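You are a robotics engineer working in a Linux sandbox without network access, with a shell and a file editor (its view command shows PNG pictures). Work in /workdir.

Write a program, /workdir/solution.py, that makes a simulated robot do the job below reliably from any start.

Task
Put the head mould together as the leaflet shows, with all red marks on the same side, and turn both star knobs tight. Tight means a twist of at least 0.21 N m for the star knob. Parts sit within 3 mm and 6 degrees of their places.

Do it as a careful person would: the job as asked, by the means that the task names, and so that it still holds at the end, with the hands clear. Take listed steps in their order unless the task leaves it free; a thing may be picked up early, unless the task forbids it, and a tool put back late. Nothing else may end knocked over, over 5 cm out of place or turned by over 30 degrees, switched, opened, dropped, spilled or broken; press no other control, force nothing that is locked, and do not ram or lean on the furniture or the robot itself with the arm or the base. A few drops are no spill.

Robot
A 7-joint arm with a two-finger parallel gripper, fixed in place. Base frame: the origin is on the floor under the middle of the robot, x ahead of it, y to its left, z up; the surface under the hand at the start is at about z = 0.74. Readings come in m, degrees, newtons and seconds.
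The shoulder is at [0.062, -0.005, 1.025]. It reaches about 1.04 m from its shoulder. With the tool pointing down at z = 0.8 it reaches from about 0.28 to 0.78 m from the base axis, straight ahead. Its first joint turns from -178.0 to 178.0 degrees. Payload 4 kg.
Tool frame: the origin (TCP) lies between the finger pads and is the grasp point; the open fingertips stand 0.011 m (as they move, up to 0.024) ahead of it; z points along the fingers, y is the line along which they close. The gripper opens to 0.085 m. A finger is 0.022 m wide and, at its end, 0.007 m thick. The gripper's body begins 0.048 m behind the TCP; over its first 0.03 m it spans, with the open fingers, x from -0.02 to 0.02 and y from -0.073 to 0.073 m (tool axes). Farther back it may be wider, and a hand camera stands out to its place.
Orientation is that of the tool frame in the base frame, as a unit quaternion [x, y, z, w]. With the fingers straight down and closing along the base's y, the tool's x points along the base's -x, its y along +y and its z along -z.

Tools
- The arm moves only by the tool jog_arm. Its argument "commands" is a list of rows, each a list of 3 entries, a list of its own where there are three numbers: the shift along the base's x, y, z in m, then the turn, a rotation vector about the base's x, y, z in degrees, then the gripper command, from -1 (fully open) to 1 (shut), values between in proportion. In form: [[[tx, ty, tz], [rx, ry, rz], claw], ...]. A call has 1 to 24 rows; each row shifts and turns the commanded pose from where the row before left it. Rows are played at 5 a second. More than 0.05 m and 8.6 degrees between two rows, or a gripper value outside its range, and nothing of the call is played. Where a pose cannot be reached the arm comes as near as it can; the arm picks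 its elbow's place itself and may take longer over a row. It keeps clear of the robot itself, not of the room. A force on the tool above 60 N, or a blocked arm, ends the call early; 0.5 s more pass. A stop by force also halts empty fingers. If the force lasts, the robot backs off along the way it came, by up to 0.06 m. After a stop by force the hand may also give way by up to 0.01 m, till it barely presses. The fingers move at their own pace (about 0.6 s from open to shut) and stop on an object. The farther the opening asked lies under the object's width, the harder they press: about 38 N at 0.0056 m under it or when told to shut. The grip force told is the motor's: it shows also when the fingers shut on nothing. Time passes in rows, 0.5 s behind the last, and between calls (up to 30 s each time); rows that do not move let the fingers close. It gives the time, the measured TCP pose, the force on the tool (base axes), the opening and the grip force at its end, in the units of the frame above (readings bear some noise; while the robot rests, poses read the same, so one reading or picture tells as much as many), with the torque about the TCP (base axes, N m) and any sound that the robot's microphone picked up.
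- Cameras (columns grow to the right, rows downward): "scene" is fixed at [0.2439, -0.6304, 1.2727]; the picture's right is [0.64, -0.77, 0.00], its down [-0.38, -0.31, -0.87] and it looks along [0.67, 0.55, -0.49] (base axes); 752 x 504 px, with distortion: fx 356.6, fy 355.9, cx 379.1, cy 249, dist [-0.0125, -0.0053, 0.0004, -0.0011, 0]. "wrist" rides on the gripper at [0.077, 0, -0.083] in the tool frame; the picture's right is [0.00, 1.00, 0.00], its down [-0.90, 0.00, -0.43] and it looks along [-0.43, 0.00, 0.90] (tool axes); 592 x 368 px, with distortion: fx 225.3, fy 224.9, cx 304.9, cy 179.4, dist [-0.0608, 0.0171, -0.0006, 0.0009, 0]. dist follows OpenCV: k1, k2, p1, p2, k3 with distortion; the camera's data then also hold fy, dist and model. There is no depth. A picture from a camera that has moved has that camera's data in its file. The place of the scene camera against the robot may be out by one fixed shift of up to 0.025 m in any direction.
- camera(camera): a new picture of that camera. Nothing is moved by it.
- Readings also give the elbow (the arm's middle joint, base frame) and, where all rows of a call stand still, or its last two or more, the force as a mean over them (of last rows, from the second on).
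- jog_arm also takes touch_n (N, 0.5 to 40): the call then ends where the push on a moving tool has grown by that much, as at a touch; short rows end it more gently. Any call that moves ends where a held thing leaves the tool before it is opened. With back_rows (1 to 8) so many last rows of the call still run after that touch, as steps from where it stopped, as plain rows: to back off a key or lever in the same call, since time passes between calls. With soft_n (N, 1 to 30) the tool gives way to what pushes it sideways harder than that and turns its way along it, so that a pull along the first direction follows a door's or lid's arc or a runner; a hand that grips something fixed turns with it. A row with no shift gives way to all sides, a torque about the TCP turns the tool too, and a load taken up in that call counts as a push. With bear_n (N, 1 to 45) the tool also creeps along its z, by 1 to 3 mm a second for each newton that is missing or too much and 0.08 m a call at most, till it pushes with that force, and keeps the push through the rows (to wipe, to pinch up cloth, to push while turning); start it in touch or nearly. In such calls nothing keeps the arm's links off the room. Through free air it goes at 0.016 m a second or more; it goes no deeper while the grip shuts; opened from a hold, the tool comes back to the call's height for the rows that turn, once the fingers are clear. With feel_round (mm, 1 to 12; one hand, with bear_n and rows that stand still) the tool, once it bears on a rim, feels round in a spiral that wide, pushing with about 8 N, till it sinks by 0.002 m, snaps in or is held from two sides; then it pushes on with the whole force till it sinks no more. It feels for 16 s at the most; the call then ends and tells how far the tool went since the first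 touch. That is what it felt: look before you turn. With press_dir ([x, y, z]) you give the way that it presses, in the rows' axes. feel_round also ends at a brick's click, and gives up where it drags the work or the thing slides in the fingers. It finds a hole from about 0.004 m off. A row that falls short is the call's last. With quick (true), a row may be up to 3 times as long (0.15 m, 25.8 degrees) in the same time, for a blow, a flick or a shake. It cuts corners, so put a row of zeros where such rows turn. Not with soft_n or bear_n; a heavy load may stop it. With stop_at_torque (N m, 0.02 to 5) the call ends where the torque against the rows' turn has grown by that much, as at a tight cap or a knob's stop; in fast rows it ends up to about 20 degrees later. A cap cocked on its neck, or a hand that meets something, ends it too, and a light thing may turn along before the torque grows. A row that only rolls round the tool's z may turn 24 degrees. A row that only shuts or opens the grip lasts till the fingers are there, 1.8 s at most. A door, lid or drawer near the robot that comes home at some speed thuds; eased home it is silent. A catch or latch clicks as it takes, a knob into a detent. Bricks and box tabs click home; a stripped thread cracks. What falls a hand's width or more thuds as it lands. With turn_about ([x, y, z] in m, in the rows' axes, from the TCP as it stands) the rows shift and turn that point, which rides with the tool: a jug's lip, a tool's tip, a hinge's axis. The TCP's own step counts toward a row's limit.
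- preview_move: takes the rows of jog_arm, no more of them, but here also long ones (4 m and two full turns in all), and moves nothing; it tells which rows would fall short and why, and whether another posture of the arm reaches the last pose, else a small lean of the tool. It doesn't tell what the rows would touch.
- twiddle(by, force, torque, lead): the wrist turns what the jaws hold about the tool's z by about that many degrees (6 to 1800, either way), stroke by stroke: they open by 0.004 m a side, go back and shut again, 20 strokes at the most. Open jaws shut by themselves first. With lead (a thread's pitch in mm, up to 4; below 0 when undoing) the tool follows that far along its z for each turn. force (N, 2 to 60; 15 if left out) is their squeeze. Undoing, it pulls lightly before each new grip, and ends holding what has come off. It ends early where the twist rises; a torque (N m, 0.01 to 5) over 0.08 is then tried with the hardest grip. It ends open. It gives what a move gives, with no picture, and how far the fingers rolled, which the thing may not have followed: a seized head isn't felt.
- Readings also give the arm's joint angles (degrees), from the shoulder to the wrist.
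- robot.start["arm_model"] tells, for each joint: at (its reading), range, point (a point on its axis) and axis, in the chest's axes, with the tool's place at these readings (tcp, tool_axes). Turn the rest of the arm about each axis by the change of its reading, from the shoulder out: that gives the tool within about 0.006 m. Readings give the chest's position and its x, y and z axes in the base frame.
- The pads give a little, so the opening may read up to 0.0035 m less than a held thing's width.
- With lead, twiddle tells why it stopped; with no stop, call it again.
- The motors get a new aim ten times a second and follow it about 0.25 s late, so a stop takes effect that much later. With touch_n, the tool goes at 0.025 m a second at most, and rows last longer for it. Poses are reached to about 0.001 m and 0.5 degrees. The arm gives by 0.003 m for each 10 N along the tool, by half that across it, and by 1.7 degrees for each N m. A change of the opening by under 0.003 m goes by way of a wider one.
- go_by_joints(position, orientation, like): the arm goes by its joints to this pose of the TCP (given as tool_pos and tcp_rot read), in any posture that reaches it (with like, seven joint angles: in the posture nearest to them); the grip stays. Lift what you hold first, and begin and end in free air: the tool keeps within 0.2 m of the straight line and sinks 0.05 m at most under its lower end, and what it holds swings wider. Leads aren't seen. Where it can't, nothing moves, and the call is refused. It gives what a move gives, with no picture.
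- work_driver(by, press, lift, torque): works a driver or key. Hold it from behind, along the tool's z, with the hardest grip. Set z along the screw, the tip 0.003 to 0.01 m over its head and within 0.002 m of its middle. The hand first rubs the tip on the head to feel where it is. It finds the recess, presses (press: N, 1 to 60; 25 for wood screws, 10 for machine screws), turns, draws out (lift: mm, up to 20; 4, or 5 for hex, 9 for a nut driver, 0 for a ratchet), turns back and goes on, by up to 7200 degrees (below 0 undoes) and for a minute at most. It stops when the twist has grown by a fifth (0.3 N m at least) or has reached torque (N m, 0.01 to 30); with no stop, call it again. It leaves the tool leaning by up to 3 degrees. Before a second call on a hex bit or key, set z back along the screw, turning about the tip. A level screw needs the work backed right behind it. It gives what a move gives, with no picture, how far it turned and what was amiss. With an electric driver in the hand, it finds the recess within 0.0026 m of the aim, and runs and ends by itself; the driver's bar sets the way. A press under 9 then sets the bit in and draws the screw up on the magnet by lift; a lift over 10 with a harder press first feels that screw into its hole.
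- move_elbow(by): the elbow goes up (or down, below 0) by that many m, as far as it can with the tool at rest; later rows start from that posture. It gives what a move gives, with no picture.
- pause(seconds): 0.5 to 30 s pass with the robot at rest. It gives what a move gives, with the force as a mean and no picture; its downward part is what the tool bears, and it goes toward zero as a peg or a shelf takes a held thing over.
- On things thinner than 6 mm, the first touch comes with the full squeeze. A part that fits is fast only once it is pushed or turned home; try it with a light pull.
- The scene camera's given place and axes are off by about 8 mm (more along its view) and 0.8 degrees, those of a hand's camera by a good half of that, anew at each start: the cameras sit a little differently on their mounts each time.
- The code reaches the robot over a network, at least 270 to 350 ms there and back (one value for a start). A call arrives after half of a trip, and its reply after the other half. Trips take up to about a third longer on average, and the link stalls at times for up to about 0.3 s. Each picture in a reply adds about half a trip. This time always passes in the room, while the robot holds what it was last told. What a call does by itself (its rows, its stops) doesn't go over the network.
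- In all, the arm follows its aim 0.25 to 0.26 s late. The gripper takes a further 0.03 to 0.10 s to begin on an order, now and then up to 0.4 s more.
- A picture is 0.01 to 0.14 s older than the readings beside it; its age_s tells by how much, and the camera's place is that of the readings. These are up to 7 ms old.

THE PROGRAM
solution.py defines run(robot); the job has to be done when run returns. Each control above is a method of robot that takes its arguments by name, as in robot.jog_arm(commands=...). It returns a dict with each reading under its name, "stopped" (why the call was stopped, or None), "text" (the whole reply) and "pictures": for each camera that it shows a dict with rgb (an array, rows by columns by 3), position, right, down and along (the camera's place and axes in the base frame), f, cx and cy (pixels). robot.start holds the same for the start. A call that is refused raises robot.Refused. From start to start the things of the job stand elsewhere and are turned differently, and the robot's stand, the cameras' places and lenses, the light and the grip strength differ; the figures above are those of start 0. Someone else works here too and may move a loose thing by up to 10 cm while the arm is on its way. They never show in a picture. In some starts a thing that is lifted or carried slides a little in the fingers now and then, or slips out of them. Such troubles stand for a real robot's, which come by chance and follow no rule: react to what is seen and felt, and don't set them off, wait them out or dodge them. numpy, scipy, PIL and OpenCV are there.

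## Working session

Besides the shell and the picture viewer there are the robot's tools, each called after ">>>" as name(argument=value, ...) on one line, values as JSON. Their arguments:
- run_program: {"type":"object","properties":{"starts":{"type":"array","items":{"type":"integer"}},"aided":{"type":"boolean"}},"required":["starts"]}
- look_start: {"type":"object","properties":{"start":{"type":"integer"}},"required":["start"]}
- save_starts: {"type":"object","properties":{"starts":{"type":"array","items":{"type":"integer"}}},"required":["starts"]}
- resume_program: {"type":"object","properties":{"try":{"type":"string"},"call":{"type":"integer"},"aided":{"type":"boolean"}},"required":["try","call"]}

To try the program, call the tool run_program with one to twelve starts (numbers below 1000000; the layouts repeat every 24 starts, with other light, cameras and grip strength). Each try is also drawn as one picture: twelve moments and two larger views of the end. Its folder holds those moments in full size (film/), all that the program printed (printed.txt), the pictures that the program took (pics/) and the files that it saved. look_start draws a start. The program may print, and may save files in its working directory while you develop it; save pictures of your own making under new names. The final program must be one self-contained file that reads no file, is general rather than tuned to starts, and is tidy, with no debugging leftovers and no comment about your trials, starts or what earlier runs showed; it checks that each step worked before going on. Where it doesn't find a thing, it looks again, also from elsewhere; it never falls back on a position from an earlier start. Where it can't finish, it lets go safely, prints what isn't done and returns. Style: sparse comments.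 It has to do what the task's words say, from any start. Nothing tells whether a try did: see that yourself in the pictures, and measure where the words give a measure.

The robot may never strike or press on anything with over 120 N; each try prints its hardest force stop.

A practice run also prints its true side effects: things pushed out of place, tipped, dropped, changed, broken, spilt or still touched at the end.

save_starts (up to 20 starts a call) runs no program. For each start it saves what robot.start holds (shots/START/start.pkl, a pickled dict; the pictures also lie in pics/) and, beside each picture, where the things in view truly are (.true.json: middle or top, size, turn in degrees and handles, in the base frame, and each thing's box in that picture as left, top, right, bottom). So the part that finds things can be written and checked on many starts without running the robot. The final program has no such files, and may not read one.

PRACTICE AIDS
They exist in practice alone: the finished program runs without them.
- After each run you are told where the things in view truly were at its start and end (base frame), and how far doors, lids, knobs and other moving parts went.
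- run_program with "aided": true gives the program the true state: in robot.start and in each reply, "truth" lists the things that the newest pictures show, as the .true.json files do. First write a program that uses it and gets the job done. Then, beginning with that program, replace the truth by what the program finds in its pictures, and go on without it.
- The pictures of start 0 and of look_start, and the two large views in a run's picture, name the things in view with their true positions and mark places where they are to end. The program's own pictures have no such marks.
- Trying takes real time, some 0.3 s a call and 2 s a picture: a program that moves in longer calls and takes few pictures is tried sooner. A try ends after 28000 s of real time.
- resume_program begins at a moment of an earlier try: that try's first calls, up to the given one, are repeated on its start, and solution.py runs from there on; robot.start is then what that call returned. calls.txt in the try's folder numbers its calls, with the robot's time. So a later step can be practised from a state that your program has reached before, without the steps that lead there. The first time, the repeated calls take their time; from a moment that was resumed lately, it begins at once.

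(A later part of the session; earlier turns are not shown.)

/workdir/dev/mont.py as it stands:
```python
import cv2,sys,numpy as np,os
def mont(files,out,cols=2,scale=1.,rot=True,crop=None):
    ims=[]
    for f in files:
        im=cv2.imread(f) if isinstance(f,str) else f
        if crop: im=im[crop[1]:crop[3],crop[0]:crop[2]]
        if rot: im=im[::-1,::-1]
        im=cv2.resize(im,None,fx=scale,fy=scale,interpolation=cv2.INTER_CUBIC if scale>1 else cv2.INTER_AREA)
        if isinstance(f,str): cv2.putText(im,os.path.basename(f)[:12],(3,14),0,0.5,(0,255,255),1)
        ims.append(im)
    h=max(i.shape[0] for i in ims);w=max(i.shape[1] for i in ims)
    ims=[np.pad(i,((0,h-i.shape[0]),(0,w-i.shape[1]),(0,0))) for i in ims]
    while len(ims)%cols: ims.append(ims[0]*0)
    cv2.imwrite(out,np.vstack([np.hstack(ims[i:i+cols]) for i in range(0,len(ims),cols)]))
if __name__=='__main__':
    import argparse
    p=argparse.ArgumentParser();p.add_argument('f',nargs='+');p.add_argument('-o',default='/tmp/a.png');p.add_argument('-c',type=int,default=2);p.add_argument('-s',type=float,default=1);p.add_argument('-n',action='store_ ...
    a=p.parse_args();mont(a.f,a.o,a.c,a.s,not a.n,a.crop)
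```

View /tmp/a.png

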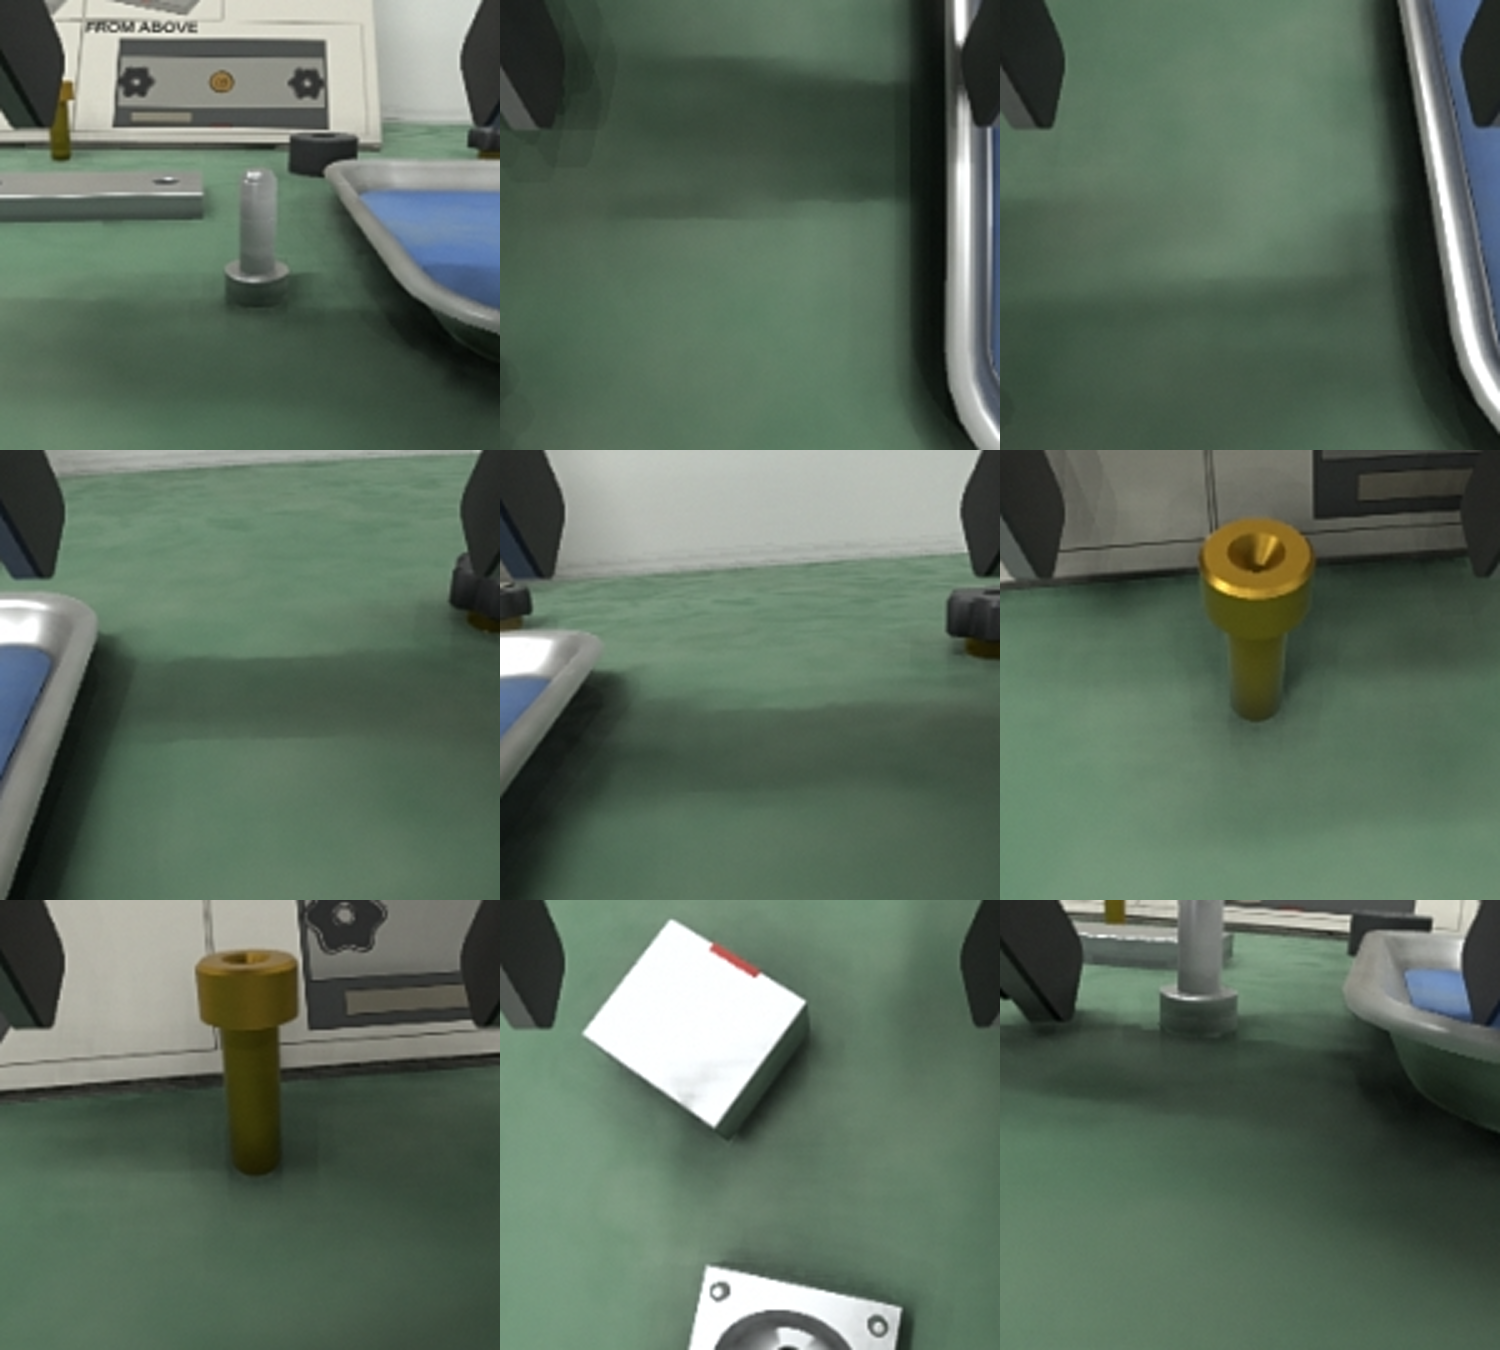

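```bash
cd /workdir; cat > dev/meas.py <<'E'
import numpy as np, cv2, pickle, json
from scipy.spatial.transform import Rotation as Rot
from scipy.optimize import least_squares
from scipy.ndimage import map_coordinates
# units: mm in the part frame
class V:
    def __init__(s,pic):
        s.pic=pic; s.rgb=pic['rgb']; s.im=cv2.GaussianBlur(pic['rgb'].astype(np.float32),(0,0),0.6)
        s.R0=Rot.from_matrix(np.array([pic['right'],pic['down'],pic['along']]).T).as_matrix(); s.p0=np.array(pic['position'])*1000
        g=cv2.GaussianBlur(pic['rgb'],(0,0),1.).max(2)
        s.mask=np.zeros(g.shape,np.uint8)
        for poly in ([(225,215),(190,220),(130,280),(60,290),(0,340),(0,368),(225,368),(200,320),(235,250)],[(385,215),(420,220),(480,280),(550,290),(592,330),(592,368),(390,368),(410,320),(375,250)],[(200,335),(420,335),(420,368),(200,368)]):
            cv2.fillPoly(s.mask,[np.array(poly)],1)
    def cam(s,P):
        return s.R0@Rot.from_rotvec([P['hrx'],P['hry'],P['hrz']],degrees=True).as_matrix(), s.p0+s.R0@[P['hx'],P['hy'],P['hz']]
    def proj(s,X,P):
        R,p=s.cam(P); c=(X-p)@R; x=c[:,0]/c[:,2]; y=c[:,1]/c[:,2]; k1,k2,p1,p2,k3=s.pic['dist']; k1=k1+P['k1']; r=x*x+y*y; d=1+k1*r+k2*r*r
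        return np.c_[(s.pic['f']+P['f'])*(x*d+2*p1*x*y+p2*(r+2*x*x))+s.pic['cx']+P['cx'],(s.pic['fy']+P['f']+P['fy'])*(y*d+p1*(r+2*y*y)+2*p2*x*y)+s.pic['cy']+P['cy']]
CAL=dict(hrx=0,hry=0,hrz=0,hx=0,hy=0,hz=0,f=0,fy=0,cx=0,cy=0,k1=0)
class M:
    def __init__(s,eye): s.eye=eye; s.X=[];s.T=[];s.boxes=[];s.cyls=[];s.tag=[];s.ok=[]
    def add(s,X,T,tag,ok=None): s.X.append(X);s.T.append(T);s.tag+= [tag]*len(X); s.ok.append(np.ones(len(X),bool) if ok is None else ok)
    def seg(s,a,b,n,tag=''):
        a=np.array(a,float);b=np.array(b,float);t=np.linspace(0.1,0.9,n)[:,None]; s.add(a+(b-a)*t,np.tile((b-a)/np.linalg.norm(b-a),(n,1)),tag)
    def rect(s,cx,cy,z,lx,ly,nx,ny,tag=''):
        for q in (-1,1):
            s.seg((cx-lx/2,cy+q*ly/2,z),(cx+lx/2,cy+q*ly/2,z),nx,tag+'x'); s.seg((cx+q*lx/2,cy-ly/2,z),(cx+q*lx/2,cy+ly/2,z),ny,tag+'y')
    def ell(s,cx,cy,z,dx,dy,n,tag=''):
        a=np.arange(n)*2*np.pi/n; T=np.c_[-dx*np.sin(a),dy*np.cos(a),0*a]
        s.add(np.c_[cx+dx/2*np.cos(a),cy+dy/2*np.sin(a),z+0*a],T/np.linalg.norm(T,axis=1)[:,None],tag)
    def circ(s,cx,cy,z,d,n,tag=''): s.ell(cx,cy,z,d,d,n,tag)
    def cyl(s,cx,cy,z0,z1,d,n,tag=''):
        v=s.eye[:2]-[cx,cy]; D=np.linalg.norm(v); a=np.arctan2(v[1],v[0]); b=np.arccos(min(1,d/2/D))
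        for q in (-1,1):
            x,y=cx+d/2*np.cos(a+q*b),cy+d/2*np.sin(a+q*b); s.seg((x,y,z0),(x,y,z1),n,tag)
        s.cyls.append((cx,cy,z0,z1,d/2))
    def box(s,cx,cy,z0,z1,lx,ly): s.boxes.append((np.array([cx-lx/2,cy-ly/2,z0]),np.array([cx+lx/2,cy+ly/2,z1])))
    def vis(s):
        X=np.vstack(s.X); D=s.eye-X; ok=np.concatenate(s.ok); e=0.05
        for lo,hi in s.boxes:
            a=(lo+e-X)/D;b=(hi-e-X)/D; t0=np.minimum(a,b).max(1);t1=np.maximum(a,b).min(1); ok&=~((t1>t0)&(t1>0))
        for cx,cy,z0,z1,r in s.cyls:
            o=X[:,:2]-[cx,cy];A=(D[:,:2]**2).sum(1);B=(o*D[:,:2]).sum(1);C=(o*o).sum(1)-(r-e)**2;q=B*B-A*C;sq=np.sqrt(np.maximum(q,0))
            a=(z0+e-X[:,2])/D[:,2];b=(z1-e-X[:,2])/D[:,2]
            t0=np.maximum((-B-sq)/A,np.minimum(a,b));t1=np.minimum((-B+sq)/A,np.maximum(a,b)); ok&=~((q>0)&(t1>t0)&(t1>0))
        return ok
def pose(P,n): return (Rot.from_euler('z',P[n+'_a'],degrees=True)*Rot.from_rotvec([P.get(n+'_rx',0),P.get(n+'_ry',0),0],degrees=True)).as_matrix(),np.array([P[n+'_x'],P[n+'_y'],P.get(n+'_z',0)+P['zt']])
def world(v,P,n,fn):
    R,t=pose(P,n); m=M((v.cam(P)[1]-t)@R); fn(m,P); return m,np.vstack(m.X)@R.T+t,np.vstack(m.T)@R.T
def search(v,u,t,rng):
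    n=np.c_[-t[:,1],t[:,0]]; s=np.arange(-rng-1,rng+1.01,0.25); w=np.array([-1,0,1.])
    q=u[:,None,None,:]+s[None,:,None,None]*n[:,None,None,:]+w[None,None,:,None]*t[:,None,None,:]
    I=np.stack([map_coordinates(v.im[...,c],[q[...,1],q[...,0]],order=3,prefilter=False,mode='nearest').mean(2) for c in range(3)],-1)
    g=np.linalg.norm(I[:,4:]-I[:,:-4],axis=2); s=s[2:-2]
    pk=(g[:,1:-1]>=g[:,:-2])&(g[:,1:-1]>g[:,2:]); sc=np.where(pk,np.sqrt(g[:,1:-1])*np.exp(-0.5*(s[1:-1]/(0.7*rng))**2),0); i=sc.argmax(1)+1; k=np.arange(len(u))
    a,b,c=g[k,i-1],g[k,i],g[k,i+1]; off=s[i]+0.25*0.5*(a-c)/np.minimum(a-2*b+c,-1e-6)
    return u+off[:,None]*n,n,np.where(sc.max(1)>0,b,0)
def fit(obs,P,free,rngs,thr=6,verbose=True):
    P=dict(P)
    for rng in rngs:
        data=[]
        for v,n,fn in obs:
            m,X,T=world(v,P,n,fn); ok=m.vis(); u=v.proj(X,P); t=v.proj(X+T*0.1,P)-u; tl=np.linalg.norm(t,axis=1); t/=tl[:,None]
            ok&=(u[:,0]>5)&(u[:,0]<586)&(u[:,1]>5)&(u[:,1]<362)&(tl>0.02); ui=np.clip(u.astype(int),0,[591,367]); ok&=v.mask[ui[:,1],ui[:,0]]==0
            idx=np.where(ok)[0]
            if len(idx)==0: continue
            e,nn,g=search(v,u[idx],t[idx],rng); k=g>thr; data.append((v,n,fn,idx[k],e[k],nn[k],np.array(m.tag)[idx[k]]))
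        x0=np.array([P[k] for k in free],float)
        def res(x,split=False):
            Q=dict(P);Q.update(zip(free,x0+x)); r=[((v.proj(world(v,Q,n,fn)[1][i],Q)-e)*nn).sum(1) for v,n,fn,i,e,nn,_ in data]
            return r if split else np.concatenate(r+[x*0.02])
        def jac(x):
            r=res(x); return np.stack([(res(x+1e-4*np.eye(len(x))[i])-r)/1e-4 for i in range(len(x))],1)
        x=np.zeros(len(free)); J=jac(x); r0=res(x); c=max(0.35,rng/5)
        for _ in range(20):
            r=r0+J@x; w=1/(1+(r/c)**2); x=np.linalg.solve(J.T@(J*w[:,None]),-J.T@(r0*w))
        rs=res(x,True); P.update(zip(free,x0+x)); r=np.concatenate(rs)
    sd=np.sqrt(np.diag(np.linalg.inv(J.T@(J*w[:,None]))))*1.48*np.median(abs(r))
    if verbose:
        print('n',len(r),'mad px',1.48*np.median(abs(r)),'per view',[round(float(1.48*np.median(abs(q))),2) for q in rs])
        print(', '.join(f'{k}={P[k]:.2f}±{s:.2f}' if k!='k1' else f'k1={P[k]:.4f}±{s:.4f}' for k,s in zip(free,sd)))
    return P
def draw(v,P,objs,sc=3,pad=15):
    us=[]
    for n,fn in objs:
        m,X,T=world(v,P,n,fn); us.append(v.proj(X[m.vis()],P))
    u=np.vstack(us); lo=np.clip(u.min(0)-pad,0,[580,360]).astype(int); hi=np.clip(u.max(0)+pad,10,[592,368]).astype(int)
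    im=cv2.resize(v.rgb[lo[1]:hi[1],lo[0]:hi[0],::-1],None,fx=sc,fy=sc,interpolation=cv2.INTER_CUBIC)
    for p in (u-lo+0.5)*sc-0.5: cv2.circle(im,(int(round(p[0])),int(round(p[1]))),1,(255,0,255),-1)
    return im
def base(m,P):
    H=P['H'];m.rect(0,0,H,P['BL'],P['BW'],40,20,'top'); m.box(0,0,0,H-P['pd'],180,84)
    for q in (-1,1):
        m.box(0,q*(42+P['pw']/2)/2,0,H,180,42-P['pw']/2); m.box(q*(90+P['po'])/2,0,0,H,90-P['po'],84)
        for r in (-1,1):
            m.seg((q*6,r*P['pw']/2,H),(q*P['po'],r*P['pw']/2,H),10)
            m.seg((q*6,r*P['pw']/2,H-P['pd']),(q*P['po'],r*P['pw']/2,H-P['pd']),10)
        m.seg((q*P['po'],-24,H),(q*P['po'],24,H),10);m.seg((q*P['po'],-24,H-P['pd']),(q*P['po'],24,H-P['pd']),10)
        m.circ(q*P['px'],P['py'],H-P['pd'],P['hd'],20)
        m.cyl(q*P['sx'],0,H,P['sh'],P['sd'],8);m.cyl(q*P['sx'],0,P['sh'],P['st'],P['td'],5);m.circ(q*P['sx'],0,P['st'],P['tt'],14);m.circ(q*P['sx'],0,P['sh'],P['sd'],14)
    m.rect(0,0,P['rh'],P['rw'],P['rl'],3,10);m.box(0,0,0,P['rh'],P['rw'],P['rl'])
    m.rect(P['lx'],P['ly'],H,P['ll'],P['lw'],12,3)
def base0(m,P):
    H=P['H'];m.rect(0,0,H,P['BL'],P['BW'],40,20,'top')
BP=dict(H=22,BL=180,BW=84,pd=6,pw=48,po=58,px=31,py=0,hd=17,sx=72,sh=70,sd=11,st=91,td=8,tt=6.5,rh=30,rw=9,rl=46,lx=-47,ly=-32,ll=50,lw=9)
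def rect(v,P,n,z,ext,res=0.2):
    R,t=pose(P,n); x,y=np.meshgrid(np.arange(-ext[0],ext[0]+res/2,res),np.arange(ext[1],-ext[1]-res/2,-res))
    u=v.proj(np.c_[x.ravel(),y.ravel(),0*x.ravel()+z]@R.T+t,P).reshape(*x.shape,2).astype(np.float32)
    return cv2.remap(v.rgb[...,::-1],u,None,cv2.INTER_CUBIC)
E
cat > dev/m1.py <<'E'
from meas import *
from mont import mont
l=pickle.load(open('../runs/005_start8/log.pkl','rb')); vs=[V(x[5]) for x in l]
P=dict(CAL,zt=740,B_x=491,B_y=48,B_a=-159,**BP)
he=['hrx','hry','hrz','hx','hy','hz']
P=fit([(vs[i],'B',base0) for i in range(1,14)],P,he+['B_x','B_y','B_a','H'],[12,8,5,3,2,2])
P=fit([(vs[i],'B',base0) for i in range(1,14)],P,he+['B_x','B_y','B_a','H','BL','BW','f','fy','cx','cy','k1'],[2,2])
P=fit([(vs[i],'B',base) for i in range(1,14)],P,[k for k in BP if k not in ('H','BL','BW')],[4,3,3,2,2,1.5])
P=fit([(vs[i],'B',base) for i in range(1,14)],P,list(BP)+he+['B_x','B_y','B_a','f','fy','cx','cy','k1'],[1.5,1.5])
pickle.dump(P,open('P8.pkl','wb'))
mont([draw(vs[i],P,[('B',base)]) for i in (6,8,11,12)],'/tmp/a.png',2)
E
cd dev; time python3 m1.py
```

```text
n 1473 mad px 0.22669000937634023 per view [0.35, 0.28, 0.1, 0.13, 0.23, 0.43, 0.16, 0.23, 0.14, 0.3, 0.37, 0.3, 0.3]
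hrx=-0.13±0.01, hry=0.44±0.01, hrz=0.16±0.04, hx=2.32±0.04, hy=1.09±0.04, hz=0.91±0.03, B_x=490.68±0.01, B_y=47.80±0.01, B_a=-159.30±0.04, H=25.82±0.03
n 1472 mad px 0.1997200710776822 per view [0.26, 0.28, 0.15, 0.15, 0.24, 0.24, 0.18, 0.2, 0.12, 0.26, 0.23, 0.18, 0.18]
hrx=0.14±0.04, hry=0.34±0.03, hrz=0.01±0.04, hx=2.18±0.03, hy=1.14±0.04, hz=-0.06±0.17, B_x=490.72±0.01, B_y=47.72±0.01, B_a=-159.15±0.04, H=26.37±0.04, BL=183.85±0.23, BW=85.85±0.12, f=-4.60±0.26, fy=0.18±0.05, cx=-0.64±0.13, cy=-1.16±0.16, k1=0.0048±0.0021
n 4896 mad px 0.31480658627504376 per view [0.35, 0.42, 0.22, 0.37, 0.33, 0.27, 0.34, 0.23, 0.25, 0.49, 0.27, 0.34, 0.34]
pd=8.75±0.04, pw=48.62±0.03, po=61.07±0.02, px=33.86±0.03, py=0.02±0.02, hd=17.82±0.03, sx=74.68±0.02, sh=64.95±0.13, sd=10.21±0.03, st=90.91±0.04, td=7.92±0.05, tt=7.53±0.04, rh=26.67±0.07, rw=11.39±0.05, rl=42.66±0.13, lx=-47.23±0.05, ly=-32.55±0.02, ll=45.37±0.09, lw=6.79±0.04
n 4892 mad px 0.31449299473235426 per view [0.39, 0.42, 0.21, 0.35, 0.33, 0.34, 0.3, 0.23, 0.24, 0.41, 0.25, 0.35, 0.35]
H=26.15±0.03, BL=182.53±0.23, BW=85.12±0.12, pd=8.61±0.05, pw=48.17±0.07, po=60.53±0.09, px=33.55±0.05, py=0.03±0.03, hd=17.65±0.04, sx=74.16±0.08, sh=63.84±0.15, sd=10.15±0.03, st=90.58±0.09, td=7.91±0.05, tt=7.60±0.04, rh=26.63±0.07, rw=11.26±0.05, rl=42.13±0.14, lx=-46.83±0.08, ly=-32.25±0.05, ll=45.01±0.10, lw=6.74±0.04, hrx=-0.04±0.04, hry=0.31±0.04, hrz=0.17±0.03, hx=2.16±0.03, hy=1.11±0.03, hz=0.97±0.18, B_x=490.70±0.01, B_y=47.78±0.01, B_a=-159.32±0.03, f=-3.42±0.23, fy=0.10±0.06, cx=-0.73±0.14, cy=-0.44±0.16, k1=-0.0051±0.0022
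real	0m5.202s
user	0m5.946s
sys	0m0.263s
```

View /tmp/a.png

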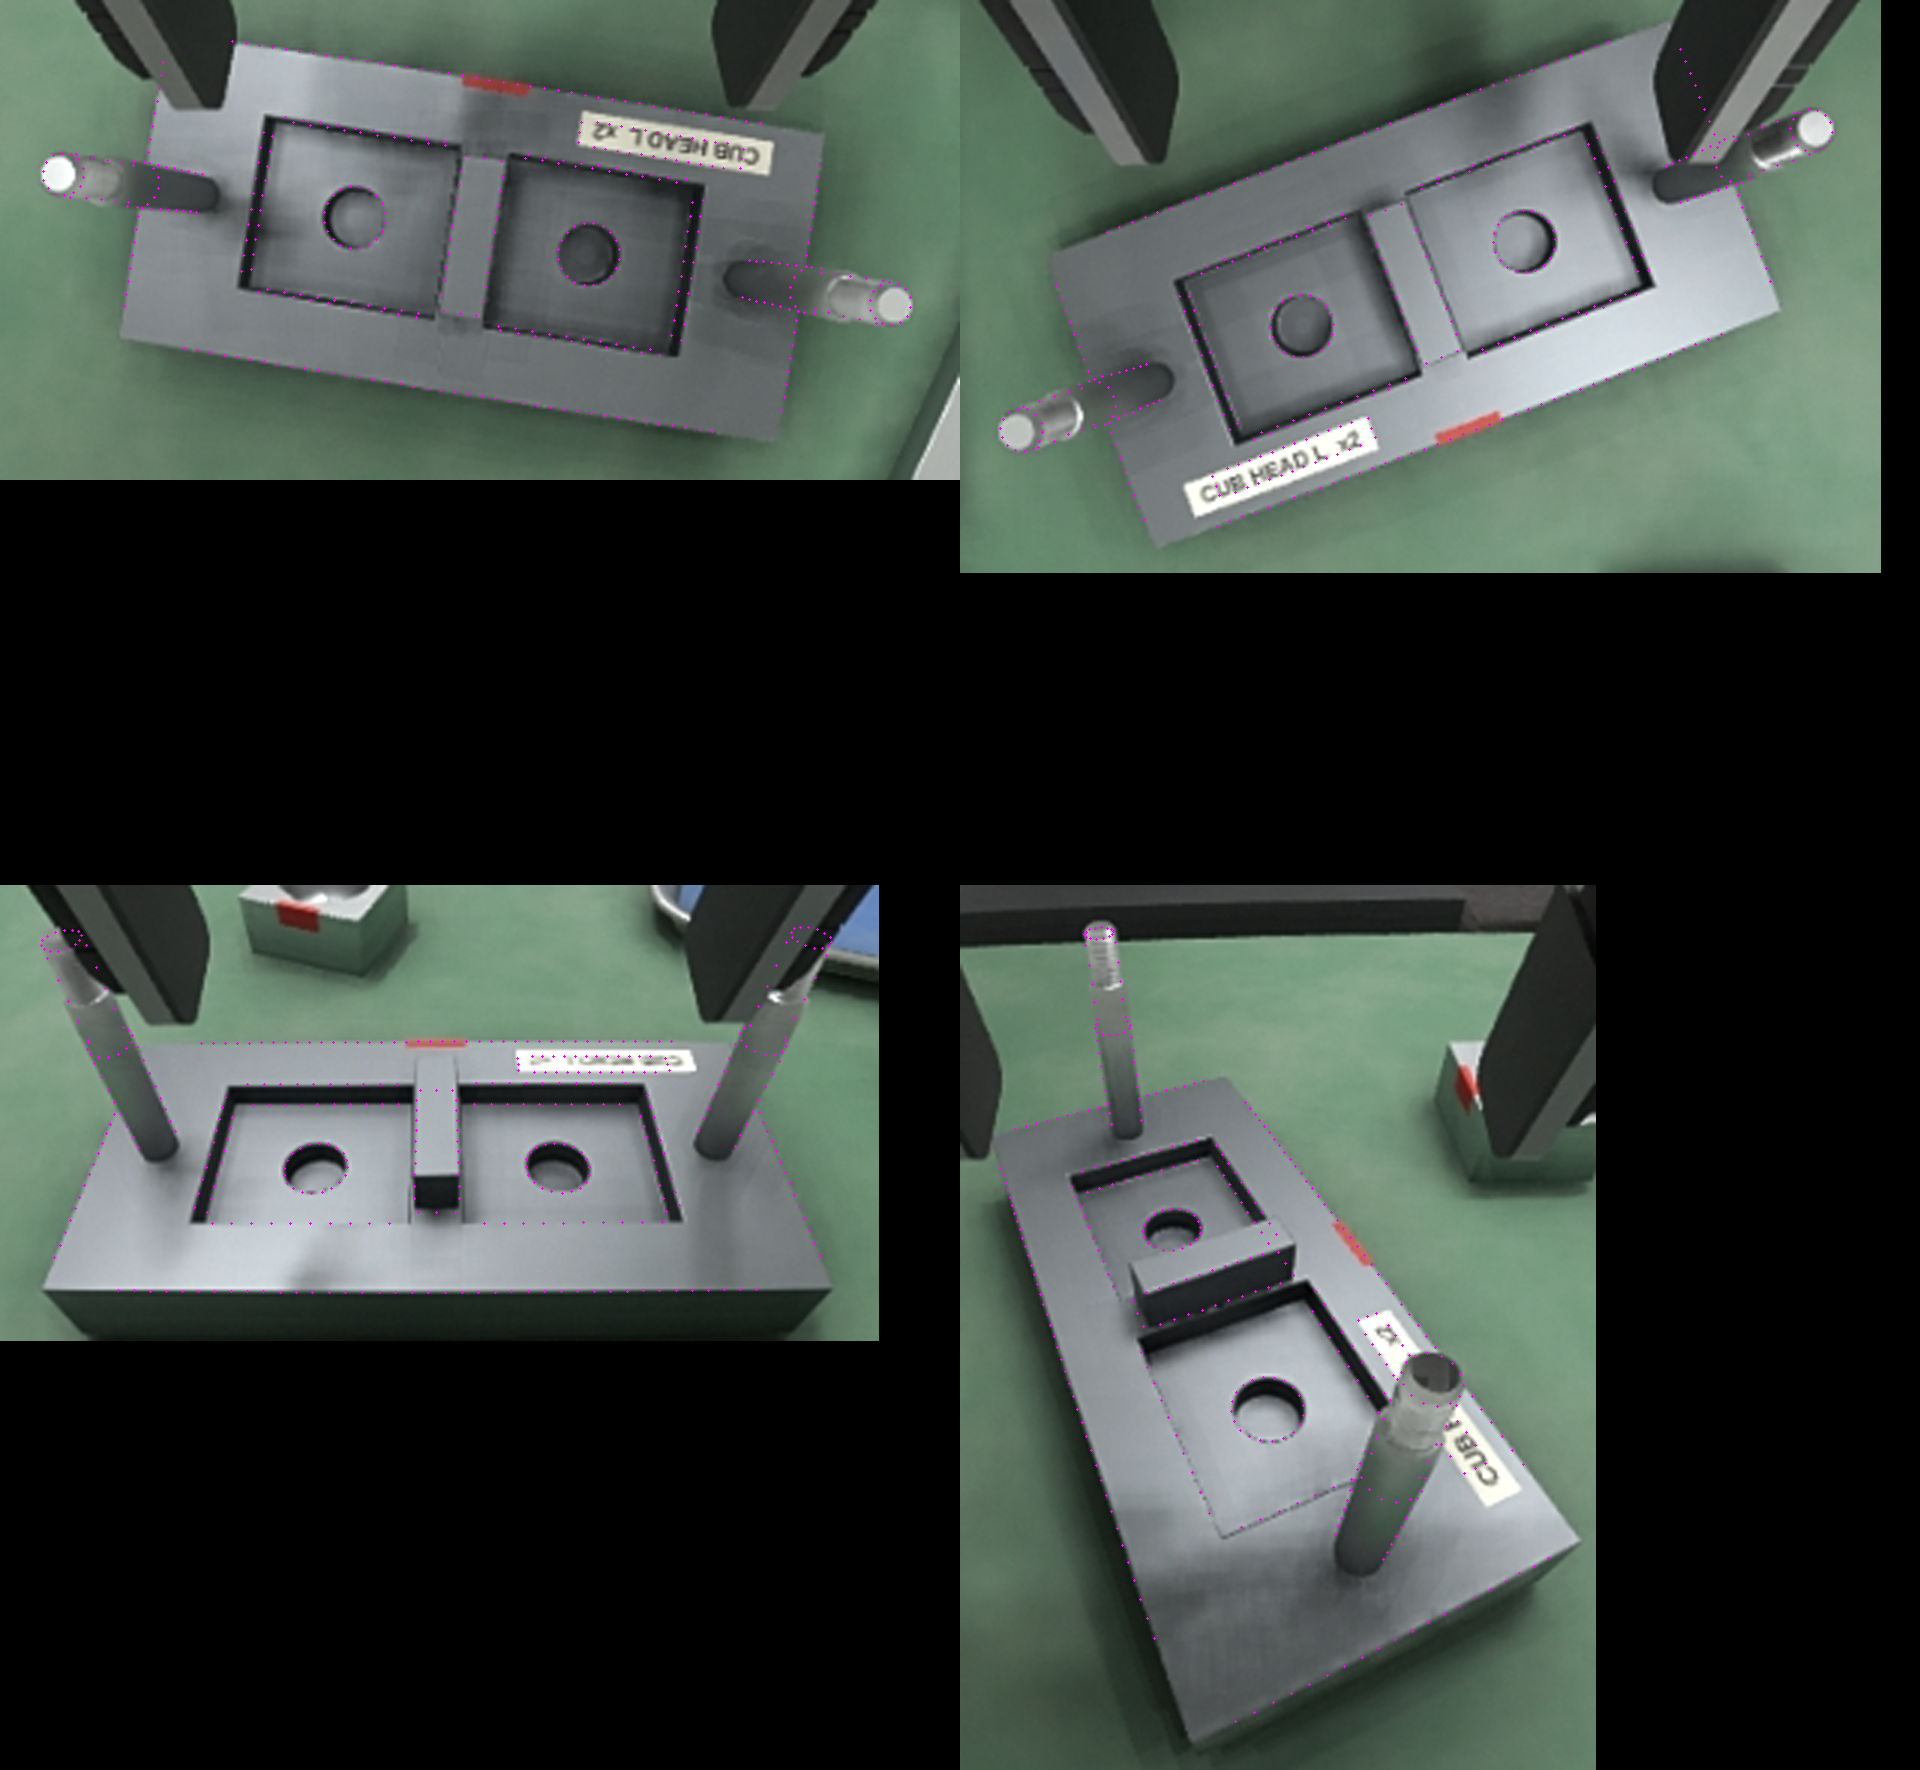

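```bash
cd /workdir; cat > dev/mot0.py <<'E'
import numpy as np, cv2, pickle, os, sys, time
from scipy.spatial.transform import Rotation as Rot
CAM=np.array([0.077,0,-0.083]); CAM_AL=np.array([-0.43,0,0.903])
def down(yaw=0.,pitch=0.):
    return Rot.from_euler('z',yaw,degrees=True)*Rot.from_euler('y',180-pitch,degrees=True)
def wrap(a): return (a+180)%360-180
class Chain:
    def __init__(s,start):
        m=start['arm_model']; A=np.array(start['chest axes']); o=np.array(start['chest position'])
        s.q0=np.radians(m['at']); s.lim=np.radians(m['range']); s.pts=np.array(m['point'])@A+o
        s.ax=np.array(m['axis'])@A; s.ax/=np.linalg.norm(s.ax,axis=1)[:,None]
        s.tcp=np.array(m['tcp'])@A+o; s.R=Rot.from_matrix((np.array(m['tool_axes'])@A).T).as_matrix()
    def fk(s,q):
        R=np.eye(3);t=np.zeros(3);P=[];W=[]
        for p,w,T in zip(s.pts,s.ax,Rot.from_rotvec(s.ax*(q-s.q0)[:,None]).as_matrix()):
            P.append(R@p+t);W.append(R@w); t=t+R@(p-T@p);R=R@T
        return R@s.tcp+t,R@s.R,np.array(P),np.array(W)
    def ik(s,p,R):
        R=R.as_matrix(); w=p-R[:,2]*0.31-s.pts[0]; az=np.arctan2(w[1],w[0]); yaw=np.arctan2(-R[0,1],R[1,1]); best=None
        r=np.radians(wrap(np.degrees(yaw-az)+180))
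        for roll in [r]+([r-2*np.pi*np.sign(r)] if abs(r)>2.4 else []):
            q=np.array([az,0.7,0,1.4,0,1.0,roll])
            for it in range(60):
                tp,tR,P,W=s.fk(q); e=np.r_[p-tp,0.3*Rot.from_matrix(R@tR.T).as_rotvec()]
                J=np.vstack([np.cross(W,tp-P).T,0.3*W.T])
                lo,hi=s.lim[:,0]+0.25,s.lim[:,1]-np.array([.25,.2,.25,.05,.25,.1,.25]); over=np.clip(q,lo,hi)-q; wl=0.3*(over!=0); wp=np.array([0,0,.003,0,0,0,0])
                A=np.vstack([J,np.diag(wl),np.diag(wp),0.004*np.eye(7)]); b=np.r_[e,wl*over,-wp*q,np.zeros(7)]
                d=np.linalg.lstsq(A,b,rcond=None)[0]; q=q+d*min(1,0.4*0.95**it/max(abs(d).max(),1e-9))
                if abs(d).max()<1e-3: break
            tp,tR,P,W=s.fk(q); err=np.linalg.norm(np.r_[p-tp,0.3*Rot.from_matrix(R@tR.T).as_rotvec()])
            c=err*100+abs(q[2])
            if best is None or c<best[0]: best=(c,q,err)
        return np.degrees(best[1]),best[2]
class Arm:
    def __init__(s,robot):
        s.r=robot; s.last=robot.start; s.sync(); s.g=-1.; s.chain=Chain(robot.start)
    def sync(s):
        s.p=np.array(s.last['tool_pos']); s.R=Rot.from_quat(s.last['tcp_rot'])
    def go(s,p=None,R=None,g=None,step=0.04,turn=8.,**kw):
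        p=s.p if p is None else np.array(p,float); R=s.R if R is None else R
        if g is not None: s.g=g
        d=p-s.p; rv=(R*s.R.inv()).as_rotvec(degrees=True)
        n=max(1,int(np.ceil(max(np.linalg.norm(d)/step,np.linalg.norm(rv)/turn))))
        rows=[[list(d/n),list(rv/n),s.g]]*n
        for i in range(0,n,24):
            s.last=s.r.jog_arm(commands=rows[i:i+24],**kw)
            if s.last['stopped'] or 'out of reach' in s.last['text']:
                print('STOP',s.last['stopped'],[l for l in s.last['text'].split('\n') if 'reach' in l]); s.sync(); return s.last
        s.p=p; s.R=R
        return s.last
    def travel(s,p,R):
        p=np.array(p,float); q,err=s.chain.ik(p,R)
        if err>0.004: print('no ik',p,err); return None
        try: s.last=s.r.go_by_joints(position=list(p),orientation=list(R.as_quat()),like=list(q))
        except s.r.Refused as e: print('refused',e); return None
        s.p=p;s.R=R; s.q=q
        return s.last
    def look(s,target,dist,yaw,pitch,zs=0.93):
        R=down(yaw,pitch)
        p=np.array(target)-R.apply(CAM_AL)*dist-R.apply(CAM)
        if s.chain.ik(p,R)[1]>0.004: return None
        if s.p[2]<zs: s.go([s.p[0],s.p[1],zs])
        if s.travel([p[0],p[1],max(zs,p[2])],R) is None: return None
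        if p[2]<zs: s.go(p)
        s.last=s.r.pause(seconds=0.5)
        return s.r.camera(camera='wrist')
E
cat dev/mot0.py > solution.py; cat >> solution.py <<'E'
def run(robot):
    a=Arm(robot); log=[]; T={}
    def L(t,d,yaw,pitch):
        r=a.look(t,d,yaw,pitch)
        if r is None: return
        log.append((t,d,yaw,pitch,{k:v for k,v in r.items() if k!='pictures'},r['pictures']['wrist']))
        print(len(log)-1,t,d,yaw,pitch,a.last['t'],np.round((a.last['tool_pos']-a.p)*1000,1),np.round((Rot.from_quat(a.last['tcp_rot'])*a.R.inv()).as_rotvec(degrees=True),2),np.round(a.last['joint angles']),np.abs(a.last['joint angles']-a.q).max().round())
    B=[0.49,0.05,0.765]
    for t in ([0.4,0.3],[0.65,0.3],[0.65,0.05],[0.65,-0.2],[0.4,-0.2],[0.5,0.05]): L(t+[0.74],0.3,-30,-20)
    for y in (21,111,201,291): L(B,0.2,y,-20);L(B,0.2,y,20)
    for t,ys in (([0.40,0.164,0.765],(-90,180,90)),([0.354,0.256,0.76],(-115,155)),([0.575,-0.07,0.76],(-45,90)),([0.636,-0.342,0.752],(0,60)),([0.683,-0.418,0.752],(0,60))):
        for y in ys:
            L(t,0.135,y,-15); L(t,0.135,y,35)
    L([0.665,0.04,0.75],0.16,5,-20);L([0.665,0.04,0.75],0.16,185,-10);L([0.665,0.04,0.75],0.16,5,10);L([0.665,0.04,0.75],0.16,95,10)
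    L([0.78,0.04,0.77],0.13,0,10);L([0.78,0.04,0.77],0.13,0,35);L([0.78,0.04,0.77],0.13,-30,30);L([0.78,0.04,0.77],0.13,30,30)
    L([0.797,-0.226,0.752],0.13,20,20);L([0.797,-0.226,0.752],0.13,60,40);L([0.797,-0.226,0.752],0.13,-20,25)
    a.go([0.6,0,1.0]); print(log[-1][4]['text'],log[-1][4].keys())
    pickle.dump(log,open('log.pkl','wb'))
E
```

```text
(no output)
```

>>> run_program(starts=[8], aided=true)

```text
start 8: the program ran to its end; ended at 440 s after 187 calls; force stops 0; side effects: none; picture: runs/006_start8/film.png
truly, at the start (base frame, m): mould base middle [0.491, 0.048, 0.785], turned -159.0 degrees; core pin middle [0.631, 0.154, 0.756], turned 85.0 degrees; lower mould block middle [0.58, 0.347, 0.76], turned -98.0 degrees; upper mould block middle [0.354, 0.256, 0.752], turned 155.0 degrees; core pin middle [0.575, -0.07, 0.756], turned -75.0 degrees; lower mould block middle [0.399, 0.164, 0.756], turned -1.0 degrees; upper mould block middle [0.766, 0.254, 0.752], turned 56.0 degrees; clamp plate middle [0.665, 0.038, 0.745], turned -85.0 degrees; sprue bush middle [0.779, 0.043, 0.763], turned 180.0 degrees; star knob middle [0.797, -0.226, 0.75], turned -164.0 degrees; star knob middle [0.636, -0.342, 0.75], turned 94.0 degrees; block tray middle [0.62, 0.305, 0.748], turned -90.0 degrees; pin tray middle [0.61, -0.2, 0.748], turned -90.0 degrees
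truly, at the end (base frame, m): mould base middle [0.491, 0.048, 0.785], turned -159.0 degrees; core pin middle [0.631, 0.154, 0.756], turned 85.0 degrees; lower mould block middle [0.58, 0.347, 0.76], turned -98.0 degrees; upper mould block middle [0.354, 0.256, 0.752], turned 155.0 degrees; core pin middle [0.575, -0.07, 0.756], turned -75.0 degrees; lower mould block middle [0.399, 0.164, 0.756], turned -1.0 degrees; upper mould block middle [0.766, 0.254, 0.752], turned 56.0 degrees; clamp plate middle [0.665, 0.038, 0.745], turned -85.0 degrees; sprue bush middle [0.779, 0.043, 0.763], turned 180.0 degrees; star knob middle [0.797, -0.226, 0.75], turned -164.0 degrees; star knob middle [0.636, -0.342, 0.75], turned 94.0 degrees; drilled block middle [0.75, -0.11, 0.75], turned -90.0 degrees; pin tray middle [0.61, -0.2, 0.748], turned -90.0 degrees; leaflet middle [0.919, 0.05, 0.873], turned -90.0 degrees; block tray middle [0.62, 0.305, 0.748], turned -90.0 degrees
 -22.   4.  55.] 32.0
19 [0.354, 0.256, 0.76] 0.135 -115 35 209.2 [-0.6  0.6  1.2] [ 0.18 -0.12  0.03] [49. 53.  0. 81.  9. 80. 12.] 16.0
20 [0.354, 0.256, 0.76] 0.135 155 -15 220.9 [0.4 0.1 0.9] [-0.08  0.07  0.05] [  61.   33.    6.  122.   28.   25. -107.] 25.0
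21 [0.354, 0.256, 0.76] 0.135 155 35 230.0 [-0.4 -0.   0.2] [ 0.03 -0.07 -0.21] [ 20.  47.  -1.  97. -26.  64. -29.] 16.0
22 [0.575, -0.07, 0.76] 0.135 -45 -15 245.5 [-0.6 -1.3  0.2] [0.03 0.04 0.05] [-15.  56.  -2.  68.  -6.  70. 152.] 18.0
23 [0.575, -0.07, 0.76] 0.135 -45 35 255.1 [ 0.  -0.2  0.9] [ 0.15 -0.13 -0.22] [ 21.  41.  18. 118.  86.  16.  42.] 40.0
24 [0.575, -0.07, 0.76] 0.135 90 -15 270.6 [0.4 0.6 0.5] [0.05 0.02 0.16] [   6.   45.    3.   91.   18.   46. -106.] 19.0
25 [0.575, -0.07, 0.76] 0.135 90 35 279.3 [0.6 0.3 0.5] [-0.1  -0.13 -0.13] [-27.  54.  -1.  78. -33.  68. -45.] 14.0
26 [0.636, -0.342, 0.752] 0.135 0 35 288.6 [ 0.8 -0.7  0.1] [-0.03 -0.17  0.11] [-48.  51. -11.  91. -51.  19. -91.] 19.0
27 [0.636, -0.342, 0.752] 0.135 60 -15 297.6 [0.7 0.  0.7] [ 0.34 -0.07 -0.01] [ -21.   66.    2.   45.   14.   72. -103.] 19.0
28 [0.636, -0.342, 0.752] 0.135 60 35 306.6 [ 1.3 -0.7  0.2] [ 0.02 -0.06 -0.1 ] [-46.  72.  -1.  37. -33.  83. -66.] 14.0
29 [0.683, -0.418, 0.752] 0.135 0 35 315.5 [-0.1 -0.3 -0.1] [ 0.07 -0.02  0.14] [ -46.   59.   -5.   69.  -40.   32. -105.] 14.0
30 [0.665, 0.04, 0.75] 0.16 185 -10 327.5 [0.3 0.3 1.1] [ 0.03 -0.11 -0.05] [ 3. 45. -1. 86.  1. 39.  1.] 17.0
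31 [0.665, 0.04, 0.75] 0.16 5 10 341.5 [-0.7  0.4  0.7] [0.13 0.01 0.08] [  20.   49.   30.   83.  -32.   46. -155.] 15.0
32 [0.665, 0.04, 0.75] 0.16 95 10 351.4 [ 0.4 -0.2 -0.2] [ 0.15 -0.02 -0.04] [ -1.  54.   1.  67. -12.  62. -77.] 15.0
33 [0.78, 0.04, 0.77] 0.13 0 10 369.5 [-0.2  0.1  0.6] [ 0.02  0.13 -0.23] [-12.  78. -71.  40.  72.  79. 154.] 13.0
34 [0.78, 0.04, 0.77] 0.13 0 35 378.8 [0.2 0.1 0. ] [-0.18  0.2   0.18] [  2.  51.  -3.  85.  27.  10. 151.] 15.0
35 [0.78, 0.04, 0.77] 0.13 -30 30 386.3 [ 0.4  0.4 -0. ] [-0. -0. -0.] [ 13.  55.   4.  71.  30.  34. 116.] 14.0
36 [0.78, 0.04, 0.77] 0.13 30 30 405.1 [-0.9  0.3  0.1] [ 0.09 -0.09 -0.22] [  -6.   54.   -5.   74.  -26.   29. -126.] 15.0
37 [0.797, -0.226, 0.752] 0.13 20 20 414.7 [-0.1 -0.4 -0.4] [ 0.1  -0.23  0.25] [ -22.   69.   -0.   38.  -15.   59. -131.] 20.0
38 [0.797, -0.226, 0.752] 0.13 -20 25 435.9 [-0.7 -0.6  0.1] [-0.12  0.17 -0.08] [-28.  65. -28.  57.  41.  41. 154.] 16.0
taken dict_keys(['stopped', 'text', 'taken', 'truth'])
```

```bash
cd /workdir/dev; cat > m2.py <<'E'
from meas import *
from mont import mont
l=pickle.load(open('../runs/006_start8/log.pkl','rb')); vs=[V(x[5]) for x in l]
P=pickle.load(open('P8.pkl','rb')); P.update(rh=37,rw=10,rl=46,sh=75,lx=-48,ly=-32.5,ll=50,lw=10,f=0,cx=0,cy=0,k1=0,fy=0,BL=180,BW=84)
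he=['hrx','hry','hrz','hx','hy','hz']
ob=[(vs[i],'B',base) for i in range(0,14)]
P=fit(ob,P,list(BP)+he+['B_x','B_y','B_a'],[3,2,2,1.5,1.5])
P=fit(ob,P,list(BP)+he+['B_x','B_y','B_a','f','fy','cx','cy','k1'],[2,1.5,1.5])
ob=[(vs[i],'B',base) for i in range(0,26)]
P=fit(ob,P,list(BP)+he+['B_x','B_y','B_a','f','fy','cx','cy','k1'],[2,1.5,1.5])
pickle.dump(P,open('P8b.pkl','wb'))
mont([draw(vs[i],P,[('B',base)]) for i in (7,8,9,13)],'/tmp/a.png',2)
mont([l[i][5]['rgb'][...,::-1] for i in (14,15,16,17,22,23,24,25,26,27,28,38)],'/tmp/b.png',4,3,crop=(235,115,375,245))
E
python3 m2.py
```

```text
n 4421 mad px 0.3411132886758235 per view [0.7, 0.26, 0.27, 0.36, 0.25, 0.47, 0.27, 0.2, 0.44, 0.4, 0.29, 0.44, 0.57, 0.52]
H=26.06±0.03, BL=179.35±0.05, BW=83.72±0.03, pd=8.26±0.05, pw=47.32±0.03, po=59.45±0.02, px=32.94±0.03, py=-0.01±0.03, hd=17.24±0.04, sx=72.97±0.02, sh=77.10±0.07, sd=9.79±0.03, st=91.31±0.05, td=7.83±0.06, tt=5.89±0.04, rh=40.01±0.07, rw=10.39±0.06, rl=42.38±0.17, lx=-48.27±0.06, ly=-32.97±0.03, ll=48.68±0.12, lw=9.27±0.05, hrx=-0.12±0.01, hry=0.43±0.01, hrz=0.23±0.01, hx=2.28±0.03, hy=1.23±0.04, hz=1.34±0.04, B_x=490.69±0.01, B_y=47.77±0.01, B_a=-159.37±0.01
n 4455 mad px 0.3269972946689168 per view [0.26, 0.25, 0.26, 0.33, 0.24, 0.48, 0.25, 0.2, 0.43, 0.43, 0.29, 0.44, 0.49, 0.48]
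H=26.04±0.03, BL=179.42±0.05, BW=83.78±0.03, pd=8.18±0.05, pw=47.38±0.03, po=59.50±0.02, px=32.96±0.03, py=-0.01±0.03, hd=17.24±0.04, sx=73.00±0.02, sh=77.04±0.07, sd=9.78±0.03, st=91.25±0.05, td=7.82±0.06, tt=5.89±0.04, rh=40.01±0.06, rw=10.39±0.05, rl=39.43±0.11, lx=-48.36±0.06, ly=-33.00±0.03, ll=48.77±0.11, lw=9.29±0.04, hrx=0.00±0.02, hry=0.40±0.02, hrz=0.20±0.01, hx=2.03±0.04, hy=1.02±0.04, hz=1.46±0.10, B_x=490.69±0.01, B_y=47.77±0.01, B_a=-159.34±0.01, f=-0.24±0.12, fy=-0.06±0.05, cx=-0.41±0.10, cy=-0.75±0.10, k1=0.0009±0.0003
n 5191 mad px 0.344038275279434 per view [0.29, 0.31, 0.26, 0.32, 0.27, 0.45, 0.27, 0.18, 0.47, 0.42, 0.35, 0.39, 0.41, 0.45, 0.4, 0.4, 0.27, 1.74, 0.64, 0.7, 0.69, 1.61, 0.22, 0.49]
H=26.07±0.02, BL=179.41±0.04, BW=83.82±0.02, pd=8.11±0.03, pw=47.23±0.03, po=59.47±0.02, px=32.98±0.03, py=0.07±0.03, hd=17.13±0.04, sx=73.01±0.02, sh=77.17±0.07, sd=9.83±0.03, st=91.28±0.05, td=7.78±0.06, tt=5.91±0.04, rh=40.01±0.06, rw=10.46±0.05, rl=39.52±0.11, lx=-48.36±0.06, ly=-32.90±0.02, ll=48.74±0.11, lw=9.28±0.04, hrx=-0.03±0.02, hry=0.48±0.01, hrz=0.19±0.01, hx=2.18±0.03, hy=1.09±0.03, hz=1.30±0.05, B_x=490.67±0.01, B_y=47.79±0.01, B_a=-159.33±0.01, f=-0.12±0.07, fy=-0.01±0.04, cx=0.08±0.05, cy=-0.58±0.08, k1=0.0013±0.0002/workdir/dev/meas.py:64: RuntimeWarning: invalid value encountered in cast
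  ok&=(u[:,0]>5)&(u[:,0]<586)&(u[:,1]>5)&(u[:,1]<362)&(tl>0.02); ui=np.clip(u.astype(int),0,[591,367]); ok&=v.mask[ui[:,1],ui[:,0]]==0
```

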